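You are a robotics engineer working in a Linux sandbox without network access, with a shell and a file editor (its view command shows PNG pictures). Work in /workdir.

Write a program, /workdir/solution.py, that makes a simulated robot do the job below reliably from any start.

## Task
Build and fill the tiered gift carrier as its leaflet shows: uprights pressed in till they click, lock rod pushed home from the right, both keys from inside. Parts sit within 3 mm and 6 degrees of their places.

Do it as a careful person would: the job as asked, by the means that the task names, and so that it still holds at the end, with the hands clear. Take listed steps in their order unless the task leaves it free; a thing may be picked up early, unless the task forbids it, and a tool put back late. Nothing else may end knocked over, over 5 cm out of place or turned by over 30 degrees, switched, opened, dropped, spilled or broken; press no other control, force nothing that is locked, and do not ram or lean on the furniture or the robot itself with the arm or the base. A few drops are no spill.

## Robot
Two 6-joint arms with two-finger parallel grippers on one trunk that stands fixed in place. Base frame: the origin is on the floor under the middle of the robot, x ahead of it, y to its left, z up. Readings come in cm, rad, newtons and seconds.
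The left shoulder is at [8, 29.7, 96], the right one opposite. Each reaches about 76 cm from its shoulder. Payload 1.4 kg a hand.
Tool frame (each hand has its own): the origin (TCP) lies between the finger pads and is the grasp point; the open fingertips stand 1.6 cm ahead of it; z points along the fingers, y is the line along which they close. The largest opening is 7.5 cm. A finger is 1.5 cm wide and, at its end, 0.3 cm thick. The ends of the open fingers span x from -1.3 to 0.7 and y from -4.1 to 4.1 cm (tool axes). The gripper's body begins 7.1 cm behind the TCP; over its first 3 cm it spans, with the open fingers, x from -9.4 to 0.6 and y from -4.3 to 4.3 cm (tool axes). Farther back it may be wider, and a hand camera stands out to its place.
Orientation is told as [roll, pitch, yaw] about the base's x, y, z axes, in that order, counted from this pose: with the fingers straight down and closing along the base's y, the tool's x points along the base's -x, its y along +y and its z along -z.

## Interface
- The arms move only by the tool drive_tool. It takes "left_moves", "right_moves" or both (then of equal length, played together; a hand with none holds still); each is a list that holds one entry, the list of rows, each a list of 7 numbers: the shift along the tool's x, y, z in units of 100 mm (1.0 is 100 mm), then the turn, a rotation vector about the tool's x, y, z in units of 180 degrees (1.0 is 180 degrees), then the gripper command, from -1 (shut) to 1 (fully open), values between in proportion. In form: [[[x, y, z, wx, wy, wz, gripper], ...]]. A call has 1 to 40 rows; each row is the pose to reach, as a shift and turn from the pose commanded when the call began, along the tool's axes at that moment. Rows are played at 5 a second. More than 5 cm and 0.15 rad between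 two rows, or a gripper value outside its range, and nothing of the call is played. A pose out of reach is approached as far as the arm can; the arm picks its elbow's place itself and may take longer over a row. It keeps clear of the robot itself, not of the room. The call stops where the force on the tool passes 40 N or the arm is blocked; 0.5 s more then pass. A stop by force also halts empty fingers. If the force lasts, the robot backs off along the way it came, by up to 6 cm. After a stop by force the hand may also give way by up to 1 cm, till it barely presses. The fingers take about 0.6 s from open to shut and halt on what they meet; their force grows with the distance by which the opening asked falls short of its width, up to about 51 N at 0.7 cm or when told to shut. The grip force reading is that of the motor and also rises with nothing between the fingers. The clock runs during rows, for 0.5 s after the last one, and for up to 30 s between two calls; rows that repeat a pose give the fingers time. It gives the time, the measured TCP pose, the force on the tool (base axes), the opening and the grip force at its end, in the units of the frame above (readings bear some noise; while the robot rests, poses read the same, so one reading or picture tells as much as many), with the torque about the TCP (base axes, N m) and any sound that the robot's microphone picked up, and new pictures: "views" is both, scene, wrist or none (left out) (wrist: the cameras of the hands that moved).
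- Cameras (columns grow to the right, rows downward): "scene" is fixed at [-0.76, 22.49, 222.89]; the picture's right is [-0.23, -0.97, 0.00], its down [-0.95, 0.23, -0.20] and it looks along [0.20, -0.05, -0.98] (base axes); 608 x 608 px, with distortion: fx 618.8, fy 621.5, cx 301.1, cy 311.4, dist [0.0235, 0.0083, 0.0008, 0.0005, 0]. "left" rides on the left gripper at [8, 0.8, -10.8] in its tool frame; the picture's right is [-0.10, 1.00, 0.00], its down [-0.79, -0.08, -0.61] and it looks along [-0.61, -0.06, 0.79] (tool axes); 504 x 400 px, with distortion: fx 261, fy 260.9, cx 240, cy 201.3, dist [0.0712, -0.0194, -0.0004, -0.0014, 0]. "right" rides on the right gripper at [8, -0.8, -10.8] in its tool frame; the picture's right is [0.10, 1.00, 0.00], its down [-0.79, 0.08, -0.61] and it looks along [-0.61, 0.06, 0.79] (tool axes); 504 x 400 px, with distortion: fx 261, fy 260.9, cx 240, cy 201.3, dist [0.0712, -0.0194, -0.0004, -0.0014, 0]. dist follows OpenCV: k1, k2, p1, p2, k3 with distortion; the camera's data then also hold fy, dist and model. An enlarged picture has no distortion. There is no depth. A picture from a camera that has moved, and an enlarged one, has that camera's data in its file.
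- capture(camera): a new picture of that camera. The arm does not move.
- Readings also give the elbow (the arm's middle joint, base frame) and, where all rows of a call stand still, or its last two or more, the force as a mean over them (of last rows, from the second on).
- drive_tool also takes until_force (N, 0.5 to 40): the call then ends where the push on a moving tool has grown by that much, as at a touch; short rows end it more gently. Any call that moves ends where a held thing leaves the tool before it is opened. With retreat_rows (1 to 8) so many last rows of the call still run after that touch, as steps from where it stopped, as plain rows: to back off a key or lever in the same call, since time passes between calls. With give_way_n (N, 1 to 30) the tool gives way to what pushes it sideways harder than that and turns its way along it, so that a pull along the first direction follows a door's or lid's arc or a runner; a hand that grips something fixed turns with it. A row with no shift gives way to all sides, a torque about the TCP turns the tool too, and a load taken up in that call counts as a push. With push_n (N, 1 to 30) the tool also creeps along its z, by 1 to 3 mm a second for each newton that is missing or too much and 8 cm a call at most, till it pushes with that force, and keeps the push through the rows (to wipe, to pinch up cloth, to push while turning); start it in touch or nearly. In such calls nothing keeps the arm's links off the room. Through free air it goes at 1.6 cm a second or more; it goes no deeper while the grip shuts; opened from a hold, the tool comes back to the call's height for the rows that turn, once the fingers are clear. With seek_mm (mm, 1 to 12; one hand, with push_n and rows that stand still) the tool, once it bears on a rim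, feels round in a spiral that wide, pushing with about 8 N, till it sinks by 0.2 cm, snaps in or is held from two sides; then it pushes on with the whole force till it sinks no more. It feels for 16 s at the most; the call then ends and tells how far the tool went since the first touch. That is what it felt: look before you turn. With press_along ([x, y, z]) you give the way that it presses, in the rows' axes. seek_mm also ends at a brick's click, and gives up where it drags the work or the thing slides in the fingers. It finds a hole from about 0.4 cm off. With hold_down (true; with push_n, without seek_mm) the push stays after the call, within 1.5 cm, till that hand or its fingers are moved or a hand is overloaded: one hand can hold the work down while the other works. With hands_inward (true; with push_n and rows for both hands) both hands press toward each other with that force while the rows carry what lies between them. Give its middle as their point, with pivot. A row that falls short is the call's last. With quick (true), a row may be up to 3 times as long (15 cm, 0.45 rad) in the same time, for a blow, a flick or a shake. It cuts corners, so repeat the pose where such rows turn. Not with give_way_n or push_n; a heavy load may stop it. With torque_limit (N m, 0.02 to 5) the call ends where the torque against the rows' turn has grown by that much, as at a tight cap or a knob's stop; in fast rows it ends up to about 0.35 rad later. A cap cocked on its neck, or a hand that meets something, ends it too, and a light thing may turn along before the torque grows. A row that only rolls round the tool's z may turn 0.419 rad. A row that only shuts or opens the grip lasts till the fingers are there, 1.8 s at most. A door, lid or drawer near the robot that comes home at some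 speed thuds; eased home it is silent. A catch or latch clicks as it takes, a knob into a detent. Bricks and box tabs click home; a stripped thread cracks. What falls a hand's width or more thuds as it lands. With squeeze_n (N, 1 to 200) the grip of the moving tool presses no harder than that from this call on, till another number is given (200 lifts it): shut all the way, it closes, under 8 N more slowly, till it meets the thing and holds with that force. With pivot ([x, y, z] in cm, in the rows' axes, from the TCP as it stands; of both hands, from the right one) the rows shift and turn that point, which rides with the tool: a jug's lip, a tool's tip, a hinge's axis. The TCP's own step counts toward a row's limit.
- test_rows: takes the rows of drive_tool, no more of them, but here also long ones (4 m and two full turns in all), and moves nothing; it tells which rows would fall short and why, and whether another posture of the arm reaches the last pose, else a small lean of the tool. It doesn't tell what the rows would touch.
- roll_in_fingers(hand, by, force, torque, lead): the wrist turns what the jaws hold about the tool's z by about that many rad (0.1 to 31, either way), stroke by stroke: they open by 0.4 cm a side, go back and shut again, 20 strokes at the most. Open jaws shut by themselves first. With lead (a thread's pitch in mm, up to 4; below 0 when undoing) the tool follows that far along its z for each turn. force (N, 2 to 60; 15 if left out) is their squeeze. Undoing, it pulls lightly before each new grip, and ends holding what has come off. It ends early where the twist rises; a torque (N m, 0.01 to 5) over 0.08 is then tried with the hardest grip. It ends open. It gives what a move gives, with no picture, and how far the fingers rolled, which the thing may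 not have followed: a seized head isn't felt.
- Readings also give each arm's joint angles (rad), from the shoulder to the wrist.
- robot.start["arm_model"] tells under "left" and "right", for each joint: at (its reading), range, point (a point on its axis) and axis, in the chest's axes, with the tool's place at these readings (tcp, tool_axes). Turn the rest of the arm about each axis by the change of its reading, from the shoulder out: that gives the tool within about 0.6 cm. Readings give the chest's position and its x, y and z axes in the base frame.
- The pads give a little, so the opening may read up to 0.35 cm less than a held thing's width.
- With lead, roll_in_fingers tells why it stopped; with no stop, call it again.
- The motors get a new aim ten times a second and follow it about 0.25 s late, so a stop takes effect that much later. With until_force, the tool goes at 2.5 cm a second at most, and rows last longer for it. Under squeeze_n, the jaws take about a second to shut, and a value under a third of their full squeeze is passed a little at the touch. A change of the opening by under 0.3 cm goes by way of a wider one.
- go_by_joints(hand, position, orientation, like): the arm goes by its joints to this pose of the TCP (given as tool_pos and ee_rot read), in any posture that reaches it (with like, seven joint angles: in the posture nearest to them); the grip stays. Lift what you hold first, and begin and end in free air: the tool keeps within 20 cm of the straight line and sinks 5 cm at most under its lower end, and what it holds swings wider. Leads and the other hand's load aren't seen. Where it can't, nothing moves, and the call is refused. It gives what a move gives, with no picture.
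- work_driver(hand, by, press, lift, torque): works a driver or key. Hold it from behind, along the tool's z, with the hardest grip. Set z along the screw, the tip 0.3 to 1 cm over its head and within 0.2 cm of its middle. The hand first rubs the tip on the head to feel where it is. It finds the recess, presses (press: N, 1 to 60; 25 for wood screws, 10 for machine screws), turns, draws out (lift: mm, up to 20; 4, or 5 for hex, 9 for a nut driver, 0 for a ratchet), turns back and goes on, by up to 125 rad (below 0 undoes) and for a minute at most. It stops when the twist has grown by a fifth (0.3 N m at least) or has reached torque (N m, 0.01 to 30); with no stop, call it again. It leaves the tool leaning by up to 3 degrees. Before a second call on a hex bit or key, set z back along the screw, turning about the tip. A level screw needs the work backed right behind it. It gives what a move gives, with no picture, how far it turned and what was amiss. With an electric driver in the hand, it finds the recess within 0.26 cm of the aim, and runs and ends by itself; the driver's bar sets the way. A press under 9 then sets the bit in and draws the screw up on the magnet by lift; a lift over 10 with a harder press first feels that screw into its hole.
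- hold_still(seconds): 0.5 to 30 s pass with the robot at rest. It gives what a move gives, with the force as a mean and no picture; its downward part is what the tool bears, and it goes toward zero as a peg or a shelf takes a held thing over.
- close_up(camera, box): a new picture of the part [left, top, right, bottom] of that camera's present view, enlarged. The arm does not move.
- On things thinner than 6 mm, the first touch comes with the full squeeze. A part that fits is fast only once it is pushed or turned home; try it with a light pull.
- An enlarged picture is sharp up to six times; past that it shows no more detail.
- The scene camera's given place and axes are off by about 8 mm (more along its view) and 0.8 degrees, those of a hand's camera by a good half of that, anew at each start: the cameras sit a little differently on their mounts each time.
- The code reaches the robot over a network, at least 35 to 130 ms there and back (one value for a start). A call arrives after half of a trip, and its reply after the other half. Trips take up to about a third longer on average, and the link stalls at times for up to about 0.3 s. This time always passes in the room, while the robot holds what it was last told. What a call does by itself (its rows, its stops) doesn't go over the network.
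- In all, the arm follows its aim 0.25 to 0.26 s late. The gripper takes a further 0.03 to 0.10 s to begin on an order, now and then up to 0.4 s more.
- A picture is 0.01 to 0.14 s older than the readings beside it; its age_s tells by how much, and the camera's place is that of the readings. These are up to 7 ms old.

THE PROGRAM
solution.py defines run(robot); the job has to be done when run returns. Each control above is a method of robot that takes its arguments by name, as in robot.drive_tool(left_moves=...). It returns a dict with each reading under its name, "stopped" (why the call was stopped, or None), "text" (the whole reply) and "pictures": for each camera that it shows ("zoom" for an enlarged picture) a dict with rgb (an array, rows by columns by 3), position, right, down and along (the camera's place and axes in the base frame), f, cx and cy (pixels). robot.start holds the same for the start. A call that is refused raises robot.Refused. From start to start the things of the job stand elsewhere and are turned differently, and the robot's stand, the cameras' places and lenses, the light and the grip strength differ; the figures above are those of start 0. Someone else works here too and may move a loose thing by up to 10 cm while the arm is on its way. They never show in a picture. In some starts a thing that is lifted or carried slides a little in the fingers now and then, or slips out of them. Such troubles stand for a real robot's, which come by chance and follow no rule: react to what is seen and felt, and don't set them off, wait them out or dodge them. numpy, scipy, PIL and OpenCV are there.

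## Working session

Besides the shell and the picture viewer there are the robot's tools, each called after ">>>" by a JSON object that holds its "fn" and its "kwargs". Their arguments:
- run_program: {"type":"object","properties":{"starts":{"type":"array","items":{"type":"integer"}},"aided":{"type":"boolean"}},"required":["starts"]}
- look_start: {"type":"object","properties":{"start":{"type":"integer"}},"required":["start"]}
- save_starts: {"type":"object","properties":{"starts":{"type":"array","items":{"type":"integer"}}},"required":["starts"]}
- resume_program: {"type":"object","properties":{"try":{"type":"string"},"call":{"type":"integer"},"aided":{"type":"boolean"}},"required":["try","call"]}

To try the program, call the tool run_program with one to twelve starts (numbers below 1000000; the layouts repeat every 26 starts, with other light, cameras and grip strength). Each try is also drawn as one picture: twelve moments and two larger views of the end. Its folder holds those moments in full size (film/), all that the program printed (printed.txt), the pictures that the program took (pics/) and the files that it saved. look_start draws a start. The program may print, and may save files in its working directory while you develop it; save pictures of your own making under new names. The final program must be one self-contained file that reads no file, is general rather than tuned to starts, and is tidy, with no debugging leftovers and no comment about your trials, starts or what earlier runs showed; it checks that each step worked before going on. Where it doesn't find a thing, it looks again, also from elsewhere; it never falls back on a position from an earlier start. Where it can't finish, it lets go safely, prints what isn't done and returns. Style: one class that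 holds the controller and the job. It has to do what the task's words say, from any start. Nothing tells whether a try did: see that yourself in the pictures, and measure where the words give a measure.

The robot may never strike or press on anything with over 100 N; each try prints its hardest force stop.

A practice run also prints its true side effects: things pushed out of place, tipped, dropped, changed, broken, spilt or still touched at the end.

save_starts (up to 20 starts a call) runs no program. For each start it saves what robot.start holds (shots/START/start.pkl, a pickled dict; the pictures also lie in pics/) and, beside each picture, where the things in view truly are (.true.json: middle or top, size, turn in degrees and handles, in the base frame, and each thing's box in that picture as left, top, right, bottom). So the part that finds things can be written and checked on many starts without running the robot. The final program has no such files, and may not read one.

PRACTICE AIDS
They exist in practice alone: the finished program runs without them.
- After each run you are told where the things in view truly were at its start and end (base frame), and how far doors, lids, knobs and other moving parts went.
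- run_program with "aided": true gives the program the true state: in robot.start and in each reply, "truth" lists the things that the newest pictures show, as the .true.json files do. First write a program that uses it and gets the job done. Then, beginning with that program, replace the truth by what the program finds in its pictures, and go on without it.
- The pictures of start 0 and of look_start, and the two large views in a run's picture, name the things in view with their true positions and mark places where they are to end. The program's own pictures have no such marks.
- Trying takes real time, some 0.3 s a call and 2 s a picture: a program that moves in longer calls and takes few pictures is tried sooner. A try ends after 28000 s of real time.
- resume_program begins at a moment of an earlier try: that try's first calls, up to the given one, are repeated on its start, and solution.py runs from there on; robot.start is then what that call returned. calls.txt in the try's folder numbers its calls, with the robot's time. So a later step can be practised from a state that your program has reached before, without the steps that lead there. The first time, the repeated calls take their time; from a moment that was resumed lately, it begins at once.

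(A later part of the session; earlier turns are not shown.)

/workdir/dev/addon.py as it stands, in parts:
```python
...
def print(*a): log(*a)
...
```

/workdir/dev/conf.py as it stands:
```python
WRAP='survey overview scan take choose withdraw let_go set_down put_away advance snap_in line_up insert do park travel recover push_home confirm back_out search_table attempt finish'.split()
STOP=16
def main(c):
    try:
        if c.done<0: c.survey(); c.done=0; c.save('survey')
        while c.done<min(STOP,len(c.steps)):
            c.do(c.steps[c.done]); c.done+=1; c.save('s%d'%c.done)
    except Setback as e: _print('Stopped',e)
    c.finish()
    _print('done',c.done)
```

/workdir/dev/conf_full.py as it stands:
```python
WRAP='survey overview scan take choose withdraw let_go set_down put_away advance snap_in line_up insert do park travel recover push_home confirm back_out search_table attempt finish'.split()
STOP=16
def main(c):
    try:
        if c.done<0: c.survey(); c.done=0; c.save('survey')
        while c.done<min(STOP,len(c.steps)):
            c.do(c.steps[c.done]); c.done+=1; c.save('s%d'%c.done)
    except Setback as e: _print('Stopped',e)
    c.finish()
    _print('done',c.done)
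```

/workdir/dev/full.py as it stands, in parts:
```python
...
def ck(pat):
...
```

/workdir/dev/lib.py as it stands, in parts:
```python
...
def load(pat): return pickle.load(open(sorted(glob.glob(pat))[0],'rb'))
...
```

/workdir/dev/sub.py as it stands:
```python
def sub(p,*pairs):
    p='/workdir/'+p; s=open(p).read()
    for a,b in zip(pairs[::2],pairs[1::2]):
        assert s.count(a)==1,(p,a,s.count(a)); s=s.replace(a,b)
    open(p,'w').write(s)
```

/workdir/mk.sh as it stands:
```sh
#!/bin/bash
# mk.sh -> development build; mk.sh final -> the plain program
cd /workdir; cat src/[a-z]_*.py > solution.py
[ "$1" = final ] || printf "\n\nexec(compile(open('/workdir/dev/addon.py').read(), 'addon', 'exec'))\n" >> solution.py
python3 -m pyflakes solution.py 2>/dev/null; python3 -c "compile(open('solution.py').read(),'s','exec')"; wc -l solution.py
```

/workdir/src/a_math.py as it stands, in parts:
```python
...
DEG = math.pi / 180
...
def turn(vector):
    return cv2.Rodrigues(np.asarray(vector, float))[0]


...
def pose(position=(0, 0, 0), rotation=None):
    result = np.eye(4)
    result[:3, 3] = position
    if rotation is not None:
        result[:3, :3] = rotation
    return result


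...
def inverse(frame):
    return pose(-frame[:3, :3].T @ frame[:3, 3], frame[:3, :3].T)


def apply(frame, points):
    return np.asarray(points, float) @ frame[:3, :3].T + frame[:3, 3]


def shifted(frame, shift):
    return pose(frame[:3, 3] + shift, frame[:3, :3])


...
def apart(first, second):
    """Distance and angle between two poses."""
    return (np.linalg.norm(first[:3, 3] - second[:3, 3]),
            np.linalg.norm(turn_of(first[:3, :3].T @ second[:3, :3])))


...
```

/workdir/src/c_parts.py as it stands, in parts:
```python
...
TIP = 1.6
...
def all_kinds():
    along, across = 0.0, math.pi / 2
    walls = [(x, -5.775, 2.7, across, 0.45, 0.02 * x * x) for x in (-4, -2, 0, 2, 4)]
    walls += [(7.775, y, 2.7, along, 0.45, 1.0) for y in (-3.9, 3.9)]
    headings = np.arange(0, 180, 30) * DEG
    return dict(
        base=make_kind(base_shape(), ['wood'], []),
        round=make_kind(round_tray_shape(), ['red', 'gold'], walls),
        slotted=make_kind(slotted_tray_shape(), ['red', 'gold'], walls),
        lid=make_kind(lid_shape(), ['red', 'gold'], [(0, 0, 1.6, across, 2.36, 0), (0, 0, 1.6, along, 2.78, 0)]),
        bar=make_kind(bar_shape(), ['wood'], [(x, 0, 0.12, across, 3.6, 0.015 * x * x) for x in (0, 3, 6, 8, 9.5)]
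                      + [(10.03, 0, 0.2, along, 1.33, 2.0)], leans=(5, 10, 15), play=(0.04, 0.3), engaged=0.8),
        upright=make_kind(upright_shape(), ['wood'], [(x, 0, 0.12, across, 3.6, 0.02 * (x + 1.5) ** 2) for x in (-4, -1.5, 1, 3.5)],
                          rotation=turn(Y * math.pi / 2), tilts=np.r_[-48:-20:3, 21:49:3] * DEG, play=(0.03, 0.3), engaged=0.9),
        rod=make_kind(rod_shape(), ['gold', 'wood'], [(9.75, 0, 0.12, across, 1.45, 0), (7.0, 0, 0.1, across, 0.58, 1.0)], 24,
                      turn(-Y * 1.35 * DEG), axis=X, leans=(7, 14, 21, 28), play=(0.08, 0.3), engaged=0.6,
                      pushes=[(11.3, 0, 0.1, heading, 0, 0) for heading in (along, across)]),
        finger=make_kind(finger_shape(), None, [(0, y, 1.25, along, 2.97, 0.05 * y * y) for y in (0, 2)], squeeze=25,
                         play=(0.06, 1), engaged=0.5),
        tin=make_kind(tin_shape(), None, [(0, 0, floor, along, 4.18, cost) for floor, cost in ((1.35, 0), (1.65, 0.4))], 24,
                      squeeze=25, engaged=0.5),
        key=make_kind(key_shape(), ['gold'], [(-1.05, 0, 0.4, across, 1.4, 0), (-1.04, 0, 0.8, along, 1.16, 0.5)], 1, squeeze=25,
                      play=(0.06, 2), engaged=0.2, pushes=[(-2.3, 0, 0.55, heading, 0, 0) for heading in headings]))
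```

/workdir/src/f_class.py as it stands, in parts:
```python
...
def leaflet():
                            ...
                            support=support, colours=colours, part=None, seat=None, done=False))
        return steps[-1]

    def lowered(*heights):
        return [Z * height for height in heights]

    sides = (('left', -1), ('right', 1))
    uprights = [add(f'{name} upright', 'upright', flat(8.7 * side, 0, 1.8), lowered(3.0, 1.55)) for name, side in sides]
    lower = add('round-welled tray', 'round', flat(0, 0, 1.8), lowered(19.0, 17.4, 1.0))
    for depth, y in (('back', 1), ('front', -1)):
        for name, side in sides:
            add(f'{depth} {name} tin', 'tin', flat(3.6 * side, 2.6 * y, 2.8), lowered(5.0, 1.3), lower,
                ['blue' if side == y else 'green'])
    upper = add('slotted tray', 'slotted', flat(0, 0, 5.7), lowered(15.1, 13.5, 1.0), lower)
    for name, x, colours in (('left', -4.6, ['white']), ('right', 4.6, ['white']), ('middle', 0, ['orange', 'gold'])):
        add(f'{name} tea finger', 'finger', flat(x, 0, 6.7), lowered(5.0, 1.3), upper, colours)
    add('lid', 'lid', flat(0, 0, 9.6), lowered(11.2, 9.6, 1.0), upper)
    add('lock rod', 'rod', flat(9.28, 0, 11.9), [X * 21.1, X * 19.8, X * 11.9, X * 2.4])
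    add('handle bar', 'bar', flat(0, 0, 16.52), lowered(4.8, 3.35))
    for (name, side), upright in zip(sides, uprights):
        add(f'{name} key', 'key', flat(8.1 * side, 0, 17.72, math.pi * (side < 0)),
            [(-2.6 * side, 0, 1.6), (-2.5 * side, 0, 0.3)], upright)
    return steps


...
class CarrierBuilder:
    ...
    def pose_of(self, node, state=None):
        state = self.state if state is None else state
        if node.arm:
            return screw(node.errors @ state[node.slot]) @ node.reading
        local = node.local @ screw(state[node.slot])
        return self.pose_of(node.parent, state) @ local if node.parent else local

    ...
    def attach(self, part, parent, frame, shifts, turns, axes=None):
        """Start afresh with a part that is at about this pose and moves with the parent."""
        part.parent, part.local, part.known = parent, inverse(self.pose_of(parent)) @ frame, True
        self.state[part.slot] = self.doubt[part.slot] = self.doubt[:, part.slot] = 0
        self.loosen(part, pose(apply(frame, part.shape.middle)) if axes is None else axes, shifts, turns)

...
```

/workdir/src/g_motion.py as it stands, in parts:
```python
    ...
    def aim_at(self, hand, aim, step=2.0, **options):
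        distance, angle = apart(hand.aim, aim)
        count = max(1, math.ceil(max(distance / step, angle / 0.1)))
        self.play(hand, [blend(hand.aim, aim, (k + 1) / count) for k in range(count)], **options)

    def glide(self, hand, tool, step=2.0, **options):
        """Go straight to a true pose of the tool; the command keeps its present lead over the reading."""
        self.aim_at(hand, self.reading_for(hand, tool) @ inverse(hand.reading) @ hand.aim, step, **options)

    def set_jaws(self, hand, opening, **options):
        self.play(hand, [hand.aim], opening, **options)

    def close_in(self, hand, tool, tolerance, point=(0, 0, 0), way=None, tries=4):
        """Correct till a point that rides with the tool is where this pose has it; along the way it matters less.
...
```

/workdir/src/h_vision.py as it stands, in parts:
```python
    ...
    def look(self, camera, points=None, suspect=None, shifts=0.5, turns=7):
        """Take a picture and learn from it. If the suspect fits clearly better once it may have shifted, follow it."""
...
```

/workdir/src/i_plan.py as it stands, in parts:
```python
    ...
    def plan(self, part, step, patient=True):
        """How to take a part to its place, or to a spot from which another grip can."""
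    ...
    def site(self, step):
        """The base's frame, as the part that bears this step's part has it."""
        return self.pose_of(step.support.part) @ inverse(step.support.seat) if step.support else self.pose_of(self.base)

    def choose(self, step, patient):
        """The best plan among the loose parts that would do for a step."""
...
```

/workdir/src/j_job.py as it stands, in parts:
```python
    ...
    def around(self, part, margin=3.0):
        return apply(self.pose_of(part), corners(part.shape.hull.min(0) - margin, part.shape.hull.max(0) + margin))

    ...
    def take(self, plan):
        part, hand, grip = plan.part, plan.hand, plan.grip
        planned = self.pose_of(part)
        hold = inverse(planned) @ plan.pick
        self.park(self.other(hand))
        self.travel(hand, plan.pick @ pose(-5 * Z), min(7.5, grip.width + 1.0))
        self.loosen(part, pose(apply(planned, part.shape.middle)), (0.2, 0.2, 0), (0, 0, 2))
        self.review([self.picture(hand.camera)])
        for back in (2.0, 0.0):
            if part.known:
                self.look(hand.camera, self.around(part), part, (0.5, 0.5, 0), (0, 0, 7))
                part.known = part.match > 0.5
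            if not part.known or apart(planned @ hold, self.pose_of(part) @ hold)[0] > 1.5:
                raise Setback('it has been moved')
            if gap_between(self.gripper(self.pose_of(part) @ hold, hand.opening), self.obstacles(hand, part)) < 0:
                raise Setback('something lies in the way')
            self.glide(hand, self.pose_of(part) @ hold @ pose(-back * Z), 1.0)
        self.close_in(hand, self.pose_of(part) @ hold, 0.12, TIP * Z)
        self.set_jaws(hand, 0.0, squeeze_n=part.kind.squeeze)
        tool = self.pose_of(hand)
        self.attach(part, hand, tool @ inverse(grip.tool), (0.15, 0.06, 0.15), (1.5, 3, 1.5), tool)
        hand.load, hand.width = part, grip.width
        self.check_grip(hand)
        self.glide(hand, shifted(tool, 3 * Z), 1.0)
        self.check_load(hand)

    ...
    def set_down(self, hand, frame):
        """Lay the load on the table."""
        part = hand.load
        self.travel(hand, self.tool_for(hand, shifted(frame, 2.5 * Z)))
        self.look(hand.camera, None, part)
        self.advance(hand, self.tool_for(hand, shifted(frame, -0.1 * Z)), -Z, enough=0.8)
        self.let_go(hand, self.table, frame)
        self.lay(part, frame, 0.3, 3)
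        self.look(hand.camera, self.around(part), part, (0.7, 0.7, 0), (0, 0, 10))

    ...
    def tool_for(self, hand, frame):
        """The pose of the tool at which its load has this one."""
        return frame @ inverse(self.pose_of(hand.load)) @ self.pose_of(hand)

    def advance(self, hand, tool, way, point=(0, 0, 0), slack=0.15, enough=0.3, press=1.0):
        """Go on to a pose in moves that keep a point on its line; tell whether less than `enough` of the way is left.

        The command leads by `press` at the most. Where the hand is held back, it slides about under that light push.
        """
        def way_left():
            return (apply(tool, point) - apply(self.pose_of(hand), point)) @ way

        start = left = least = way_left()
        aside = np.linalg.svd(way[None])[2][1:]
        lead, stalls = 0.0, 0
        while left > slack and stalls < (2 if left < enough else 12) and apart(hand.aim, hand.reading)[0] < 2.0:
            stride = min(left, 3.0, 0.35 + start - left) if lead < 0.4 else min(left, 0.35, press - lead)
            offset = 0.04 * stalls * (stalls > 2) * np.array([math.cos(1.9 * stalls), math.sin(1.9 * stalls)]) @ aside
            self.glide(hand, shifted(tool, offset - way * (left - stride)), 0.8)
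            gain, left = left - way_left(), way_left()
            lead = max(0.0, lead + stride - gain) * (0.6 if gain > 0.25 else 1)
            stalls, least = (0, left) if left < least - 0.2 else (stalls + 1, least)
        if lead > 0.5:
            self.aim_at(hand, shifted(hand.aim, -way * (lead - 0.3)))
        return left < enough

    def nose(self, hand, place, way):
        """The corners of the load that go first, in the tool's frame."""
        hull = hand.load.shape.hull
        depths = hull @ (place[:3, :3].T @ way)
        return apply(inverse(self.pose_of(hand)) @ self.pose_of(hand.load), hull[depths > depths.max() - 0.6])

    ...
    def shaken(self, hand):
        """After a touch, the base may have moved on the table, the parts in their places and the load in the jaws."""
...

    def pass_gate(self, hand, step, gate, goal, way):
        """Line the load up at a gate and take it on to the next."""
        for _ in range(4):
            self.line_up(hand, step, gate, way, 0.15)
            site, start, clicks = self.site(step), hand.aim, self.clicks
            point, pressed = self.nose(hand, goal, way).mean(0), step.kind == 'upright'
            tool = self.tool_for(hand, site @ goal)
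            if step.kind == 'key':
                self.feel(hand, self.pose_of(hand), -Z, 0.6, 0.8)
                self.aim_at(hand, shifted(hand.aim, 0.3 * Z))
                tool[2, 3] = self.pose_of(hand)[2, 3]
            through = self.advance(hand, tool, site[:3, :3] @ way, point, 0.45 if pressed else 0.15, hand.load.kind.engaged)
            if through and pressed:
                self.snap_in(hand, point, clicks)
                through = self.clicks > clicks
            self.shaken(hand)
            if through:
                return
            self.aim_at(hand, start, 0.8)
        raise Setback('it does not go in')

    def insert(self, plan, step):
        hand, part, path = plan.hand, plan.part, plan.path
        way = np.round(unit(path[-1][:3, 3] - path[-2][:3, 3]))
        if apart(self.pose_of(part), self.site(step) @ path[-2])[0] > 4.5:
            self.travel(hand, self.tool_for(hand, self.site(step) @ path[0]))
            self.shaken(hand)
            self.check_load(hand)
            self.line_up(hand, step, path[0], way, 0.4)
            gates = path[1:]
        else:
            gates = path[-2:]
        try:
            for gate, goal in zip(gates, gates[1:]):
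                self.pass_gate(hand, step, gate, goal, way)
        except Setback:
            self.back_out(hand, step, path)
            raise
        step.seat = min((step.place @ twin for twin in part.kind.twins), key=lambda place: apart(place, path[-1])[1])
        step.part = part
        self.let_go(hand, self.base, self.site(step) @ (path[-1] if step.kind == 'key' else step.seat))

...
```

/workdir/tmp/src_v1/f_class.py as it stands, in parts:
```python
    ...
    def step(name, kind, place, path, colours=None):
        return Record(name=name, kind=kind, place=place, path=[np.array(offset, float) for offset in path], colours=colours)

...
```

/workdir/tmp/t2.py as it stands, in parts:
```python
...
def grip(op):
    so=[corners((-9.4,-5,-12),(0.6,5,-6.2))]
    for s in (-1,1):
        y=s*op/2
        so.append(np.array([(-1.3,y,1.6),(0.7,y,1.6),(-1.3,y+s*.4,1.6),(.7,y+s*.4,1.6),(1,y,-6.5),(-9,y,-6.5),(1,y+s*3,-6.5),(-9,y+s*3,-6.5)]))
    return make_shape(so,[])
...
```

```bash
cd /workdir && cp -r src tmp/src_v2 && cat > tmp/e1.py <<'E'
exec(open('/workdir/dev/sub.py').read())
s=open('/workdir/src/j_job.py').read()
a=s.index("    def advance("); b=s.index("    def nose(")
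s=s[:a]+'''    def wiggle(self, hand, way, radius):
        """Lead the command out across the way and back in again, in two turns of a spiral."""
        aside, shares = np.linalg.svd(way[None])[2][1:], np.linspace(0, 1, 21)[1:, None]
        angles = 2 * math.pi * (2 * shares + self.random.random())
        offsets = radius * np.sin(math.pi * shares ** 0.7) * np.c_[np.cos(angles), np.sin(angles)] @ aside
        self.play(hand, [shifted(hand.aim, offset) for offset in offsets])

    def advance(self, hand, tool, way, point=(0, 0, 0), slack=0.15, enough=0.3, searches=5):
        """Go on to a pose in moves that keep a point on its line; tell whether less than `enough` of the way is left.

        The command leads by a centimetre at the most. Where the hand is held back, it slides about under that light push.
        """
        def way_left():
            return (apply(tool, point) - apply(self.pose_of(hand), point)) @ way

        start = left = least = way_left()
        lead, stalls, searched = 0.0, 0, 0
        while left > slack and stalls < 14 and apart(hand.aim, hand.reading)[0] < 2.0:
            stride = min(left, 2.5, 0.35 + start - left) if lead < 0.4 else min(left, 0.35, 1.0 - lead)
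            if lead > 0.8 and stalls >= 2 * searched + 2:
                if searched == (min(searches, 1) if left < enough else searches):
                    break
                self.wiggle(hand, way, 0.45 + 0.14 * searched)
                stride, searched = 0.0, searched + 1
            else:
                self.glide(hand, shifted(tool, -way * (left - stride)), 0.8)
            gain, left = left - way_left(), way_left()
            lead = max(0.0, lead + stride - gain) * (0.6 if gain > 0.25 else 1)
            stalls, searched, least = (0, 0, left) if left < least - 0.25 else (stalls + 1, searched, least)
        if lead > 0.5:
            self.aim_at(hand, shifted(hand.aim, -way * (lead - 0.3)))
        return left < enough

'''+s[b:]
open('/workdir/src/j_job.py','w').write(s)
sub('src/j_job.py',"-Z, enough=0.8)","-Z, searches=0)",
"""                through = self.clicks > clicks
            self.shaken(hand)
""","""                through = self.clicks > clicks
            self.shaken(hand)
            if through and last and not pressed:
                self.look(hand.camera, self.around(hand.load), hand.load)
                nose = self.nose(hand, goal, way)
                left = (apply(self.tool_for(hand, self.site(step) @ goal), nose) - apply(self.pose_of(hand), nose)) @ site[:3, :3] @ way
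                through = left.max() < hand.load.kind.engaged + 0.15
""",
"def pass_gate(self, hand, step, gate, goal, way):","def pass_gate(self, hand, step, gate, goal, way, last):",
"self.pass_gate(hand, step, gate, goal, way)","self.pass_gate(hand, step, gate, goal, way, goal is path[-1])",
"""        self.close_in(hand, self.pose_of(part) @ hold, 0.12, TIP * Z)
        self.set_jaws(hand, 0.0, squeeze_n=part.kind.squeeze)
        tool = self.pose_of(hand)
        self.attach(part, hand, tool @ inverse(grip.tool), (0.15, 0.06, 0.15), (1.5, 3, 1.5), tool)
""","""        self.close_in(hand, self.pose_of(part) @ hold, 0.12, TIP * Z)
        self.set_jaws(hand, 0.0, squeeze_n=part.kind.squeeze)
        tool = self.pose_of(hand)
        miss = apply(inverse(tool) @ self.pose_of(part) @ hold, TIP * Z) - TIP * Z
        self.attach(part, hand, tool @ pose(miss * (1, 0, 1)) @ inverse(grip.tool), (0.12, 0.06, 0.12), (1.5, 3, 1.5), tool)
""")
sub('src/f_class.py',"lowered(19.0, 17.4, 1.0)","lowered(19.0, 17.4, 14.6, 1.0)","lowered(15.1, 13.5, 1.0)","lowered(15.1, 13.5, 10.7, 1.0)","lowered(11.2, 9.6, 1.0)","lowered(11.2, 9.6, 6.8, 1.0)")
sub('src/c_parts.py',"""squeeze=25,
                         play=(0.06, 1)""","""squeeze=25,
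                         leans=(7, 12), play=(0.06, 1)""","squeeze=25, engaged=0.5)","squeeze=25, leans=(6, 10), engaged=0.5)")
E
python3 tmp/e1.py && ./mk.sh && cat > tmp/t31.py <<'E'
exec(open('dev/full.py').read())
c=ck('runs/025_start8/ck_0353*'); step=c.steps[9]
t=time.time(); plan=c.choose(step,True); print(time.time()-t,plan.cost,plan.hand.name,plan.staged)
part=plan.part
for sgn in (1,-1):
    c.attach(part,c.base,c.site(step)@step.place@pose((0.04,-.2*sgn,.4),turn(X*sgn*-6.5*DEG)),.1,1)
    t=time.time()
    try: plan=c.choose(step,True); print(time.time()-t,plan.cost,plan.hand.name,plan.staged)
    except Setback as e: print(e,time.time()-t)
c=ck('runs/025_start8/ck_0220*'); step=c.steps[6]
t=time.time(); plan=c.choose(step,True); print(time.time()-t,plan.cost,plan.hand.name,plan.staged)
part=plan.part
for k in range(4):
    d=turn(Z*k*math.pi/2)@X
    c.attach(part,c.base,c.site(step)@step.place@pose(d*.3+Z*.4,turn(np.cross(d,Z)*11*DEG)),.1,1)
    t=time.time()
    try: plan=c.choose(step,True); print(time.time()-t,plan.cost,plan.hand.name,plan.staged)
    except Setback as e: print(e,time.time()-t)
E
python3 tmp/t31.py
```

```text
1775 solution.py
0.3449382781982422 1.682746458436597 right False
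1.0202608108520508 6.793772678875252 left False
0.3735032081604004 4.3243351367775364 left False
0.9495539665222168 0.9759679105932733 left False
4.430322647094727 1.139190474307088 left False
9.715214729309082 4.495616402135039 left True
6.2739574909210205 5.186362245881474 left False
4.596211194992065 3.563843057172421 left False
```

```bash
cd /workdir && ls runs/025_start0/*.pkl | tr '\n' ' '; sed -i 's/^STOP=16/STOP=12/' dev/conf.py; grep STOP= dev/conf.py
```

```text
runs/025_start0/ck_0023_survey.pkl runs/025_start0/ck_0087_s1.pkl runs/025_start0/ck_0148_s2.pkl runs/025_start0/ck_0188_s3.pkl runs/025_start0/ck_0220_s4.pkl runs/025_start0/ck_0249_s5.pkl runs/025_start0/ck_0279_s6.pkl runs/025_start0/ck_0314_s7.pkl runs/025_start0/ck_0360_s8.pkl runs/025_start0/ck_0403_s9.pkl runs/025_start0/ck_0474_s10.pkl runs/025_start0/ck_0636_s11.pkl runs/025_start0/ck_0674_s12.pkl runs/025_start0/ck_0740_s13.pkl runs/025_start0/ck_0777_s14.pkl runs/025_start0/ck_0833_s15.pkl runs/025_start0/ck_0898_s16.pkl runs/025_start0/raw.pkl STOP=12
```

>>> {"fn": "resume_program", "kwargs": {"try": "025_start0", "call": 474, "aided": true}}

```text
start 0: the program ran to its end; ended at 881 s after 86 calls; force stops 0; side effects: none; picture: runs/026_start0/film.png
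truly, at the start (base frame, cm): carrier base middle [39.2, 11.8, 75.2], turned -101.0 degrees; round-welled tray middle [37.5, 35.0, 76.2], turned -90.0 degrees; slotted tray middle [41.1, -11.0, 76.2], turned -3.0 degrees; little tea tin middle [22.2, 47.7, 75.3], turned 165.0 degrees; little tea tin middle [41.8, 54.0, 75.3], turned 21.0 degrees; little tea tin middle [34.7, 52.7, 75.3], turned -17.0 degrees; little tea tin middle [58.8, 22.0, 75.3], turned 74.0 degrees; wrapped tea finger middle [34.6, -24.1, 75.1], turned -13.0 degrees; wrapped tea finger middle [40.9, -32.7, 75.1], turned -170.0 degrees; wrapped tea finger middle [47.2, -30.5, 75.1], turned -7.0 degrees; carrier lid middle [53.6, 39.7, 75.7], turned -76.0 degrees; lock rod middle [56.5, -14.4, 74.5], turned -99.0 degrees; carrier handle bar middle [52.6, 13.0, 74.6], turned -90.0 degrees; brass handle key middle [26.5, -15.0, 74.8], turned -113.0 degrees; brass handle key middle [40.4, -22.4, 74.8], turned 20.0 degrees; carrier upright middle [26.1, 26.1, 74.6], turned -86.0 degrees
truly, at the end (base frame, cm): carrier base middle [39.1, 11.7, 75.2], turned -101.0 degrees; round-welled tray middle [39.1, 11.7, 78.1], turned -101.0 degrees; slotted tray middle [39.1, 11.7, 82.0], turned 79.0 degrees; little tea tin middle [37.2, 15.7, 78.1], turned -36.0 degrees; little tea tin middle [41.1, 7.7, 78.1], turned -47.0 degrees; little tea tin middle [35.9, 8.7, 78.1], turned 79.0 degrees; carrier lid middle [39.2, 11.6, 85.3], turned -101.0 degrees; lock rod middle [56.5, -14.4, 74.5], turned -99.0 degrees; carrier handle bar middle [52.6, 13.0, 74.6], turned -90.0 degrees; brass handle key middle [26.5, -15.0, 74.8], turned -113.0 degrees; brass handle key middle [40.4, -22.4, 74.8], turned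 20.0 degrees; carrier upright middle [37.4, 3.2, 84.0], turned 79.0 degrees; carrier upright middle [40.7, 20.3, 84.0], turned 78.0 degrees
done 12
```

```bash
cd /workdir; V=1 ./sm 026; W=200 ./lg 026 488 560 | grep -v "^[a-z]" | grep -v " see " | sed -E 's/ op [0-9./]+//; s/cmd \[[^]]*\] got \[[^]]*\]//; s/held.*//' | head -70
```

```text
== 026_start0 calls 560 real 497 done 2
474 middle tea finger: r0.77/w2.97 a10 = [-.10 .04 .06].4 
510 lid: l0.24/w2.78 a5 a6 a3 = [-.01 .00 .00].5
488 mv r 32  lead [.00 .22 -.03] F [-1.1 0.2 -0.8] 
489 >line_up right middle tea finger [.00 .00 11.70] 
491 off [-.26 -.01 .04][.27 .01 -.18] 
491 >line_up right middle tea finger [.00 .00 8.00] 
492 mv r 2  lead [.08 .15 .11] F [0.3 0.1 0. ] 
494 off [.06 .05 -.11][.05 -.02 .27] 
494 >advance right [37.63 12.22 83.35] 
495 mv r 1  lead [.04 .12 -.08] F [ 0.4 -0.1 -0.8] nose[-.04 .03 1.02][-.05 .10 .23]
496 mv r 1  lead [.03 .06 -.43] F [-0.5 -1.8 1.2] nose[-.07 .01 .86][.31 -.09 -.19]
497 mv r 1  lead [-.12 .08 -.75] F [-0.6 0.1 3.5] nose[-.02 .16 .82][.32 .12 -.22]
498 mv r 1  lead [-.20 .03 -.92] F [0.5 0.6 3.7] nose[-.08 .09 .85][.41 .11 .19]
499 mv r 20  lead [-.25 -.19 -.93] F [-0.1 -0.3 1.5] nose[-.33 .11 .85][.74 .63 .02]
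500 mv r 1  lead [-.36 -.42 -.87] F [-0.5 -1.6 0.4] nose[-.27 .06 .81][.34 .74 .08]
501 mv r 20  lead [-.31 -.32 -.92] F [0.4 2.2 1.8] nose[-.15 .01 .86][.05 .60 -.10]
502 mv r 1  lead [-.31 -.47 -.90] F [1.1 1. 1.3] nose[-.15 -.02 .84][.04 .39 -.12]
503 mv r 20  lead [-.31 -.16 -.32] F [0.2 1.4 0.3] nose[.21 .03 .28][-.13 -.49 -.13]
504 mv r 1  lead [-.32 .03 -.42] F [ 0.3 -2.3 1.1] nose[.20 .02 .11][-.31 -.35 -.08]
504 <advance True
505 >let_go right base [38.27 12.02 80.58]
506 mv r 1  lead [-.22 .06 -.16] F [0.3 0.5 0.6] 
506 >withdraw right
507 mv r 5  lead [.14 .27 .60] F [-0.5 -1.5 -0.3] 
507 >confirm middle tea finger
509 misfit [-.10 .04 .06]0.4
509 DONE middle tea finger [-.10 .04 .06]0.4
510 >do lid
510 >attempt lid
510 >choose lid 
510 plan ('left', 'cost .24', '', 'w', 2.78, 'z', '[.49 .12 -.87]')
510 >take lid
510 >park right
510 >travel right [4.00 -55.00 100.00]
514 mv r 66  lead [-.14 .29 .02] F [ 0.8 -0.1 0.3] 
514 >travel left [49.77 39.39 81.53] 
516 mv l 36  lead [-.03 -.11 -.13] F [ 2.2 1.1 -0.8] 
519 mv l 4  lead [.13 -.08 -.11] F [-1.3 0.8 0.7] 
521 mv l 3  lead [.13 -.02 -.14] F [-1. -0.9 0.6] 
522 mv l 1  lead [-.09 -.10 -.29] F [-0.5 1. 0.5] squeeze_n 
523 mv l 4  lead [.61 -.02 1.09] F [ 0.2 0. -2.1] 
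524 >insert lid lid
524 >travel left [37.83 12.13 98.16]
526 mv l 24  lead [-.04 -.17 .61] F [ 1.9 0.4 -0.6] 
527 >line_up left lid [.00 .00 20.80] 
529 off [.18 .13 -.55][1.76 -.36 -.38] 
529 >line_up left lid [.00 .00 19.20] 
530 mv l 1  lead [.09 -.43 .90] F [-0.5 1. -3. ] 
531 mv l 1  lead [.12 -.42 .84] F [-0.5 0. -2.4] 
533 off [-.03 .06 .07][-.14 .04 .05] 
533 >advance left [37.80 12.16 93.78] 
534 mv l 1  lead [.13 -.38 .52] F [ 0.1 -0.3 -0.9] nose[.05 .01 2.84][.37 -.14 .05]
535 mv l 1  lead [.17 -.49 .44] F [ 1.5 -1. -0.8] nose[-.10 -.04 2.54][.26 -.18 .03]
536 mv l 1  lead [.33 -.49 .42] F [-0.9 -0.3 -0.5] nose[.02 -.16 1.87][-.15 .31 -.14]
537 mv l 2  lead [.40 -.48 .28] F [-0.4 -0.2 -1.1] nose[.02 -.06 .66][.03 .15 -.11]
538 mv l 1  lead [.41 -.52 .29] F [ 1.1 -0.6 -1.2] nose[-.04 -.01 -.01][.03 .25 .07]
538 <advance True
538 >line_up left lid [.00 .00 16.40] 
540 off [-.02 .04 -.01][-.08 -.27 -.20] 
540 >advance left [37.79 12.18 87.98] 
541 mv l 1  lead [.34 -.49 .25] F [-0.9 0.4 0.8] nose[.00 .08 5.49][.20 -.03 -.03]
542 mv l 1  lead [.32 -.38 -.35] F [0.2 2. 4.4] nose[.13 .04 5.42][.20 -.38 -.12]
543 mv l 1  lead [.26 -.32 -.60] F [-1.4 1.6 2.4] nose[.06 .07 5.32][.21 -.52 -.09]
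544 mv l 20  lead [.51 -.42 .62] F [-0.7 -0.4 -1.9] nose[-.02 -.22 4.10][-.66 .05 .27]
545 mv l 3  lead [.32 -.46 .28] F [ 0.2 0.4 -1. ] nose[-.08 .20 2.39][.31 -.04 .12]
546 mv l 4  lead [.34 -.33 .23] F [ 1.2 -0.6 -1.2] nose[.12 .02 .05][.14 -.05 -.08]
546 <advance True
546 >line_up left lid [.00 .00 10.60] 
548 off [-.01 .05 -.05][-.03 .17 -.24] 
548 >advance left [37.84 12.18 86.97] 
549 mv l 1  lead [.39 -.35 .25] F [ 0.3 0.8 -0.5] nose[.00 -.05 .58][-.08 -.17 -.19]
550 mv l 1  lead [.41 -.32 -.11] F [-2.8 1.6 3.5] nose[.02 -.01 .36][.08 .13 -.13]
```

```bash
cd /workdir && cp dev/conf_full.py dev/conf.py && grep STOP= dev/conf.py && ./mk.sh && df -h /workdir | tail -1; du -sh runs; free -g | head -2
```

```text
STOP=16
1775 solution.py
/dev/vda        252G  3.0G   79G   4% /
1.5G	runs
               total        used        free      shared  buff/cache   available
Mem:               3           0           3           0           0           3
```

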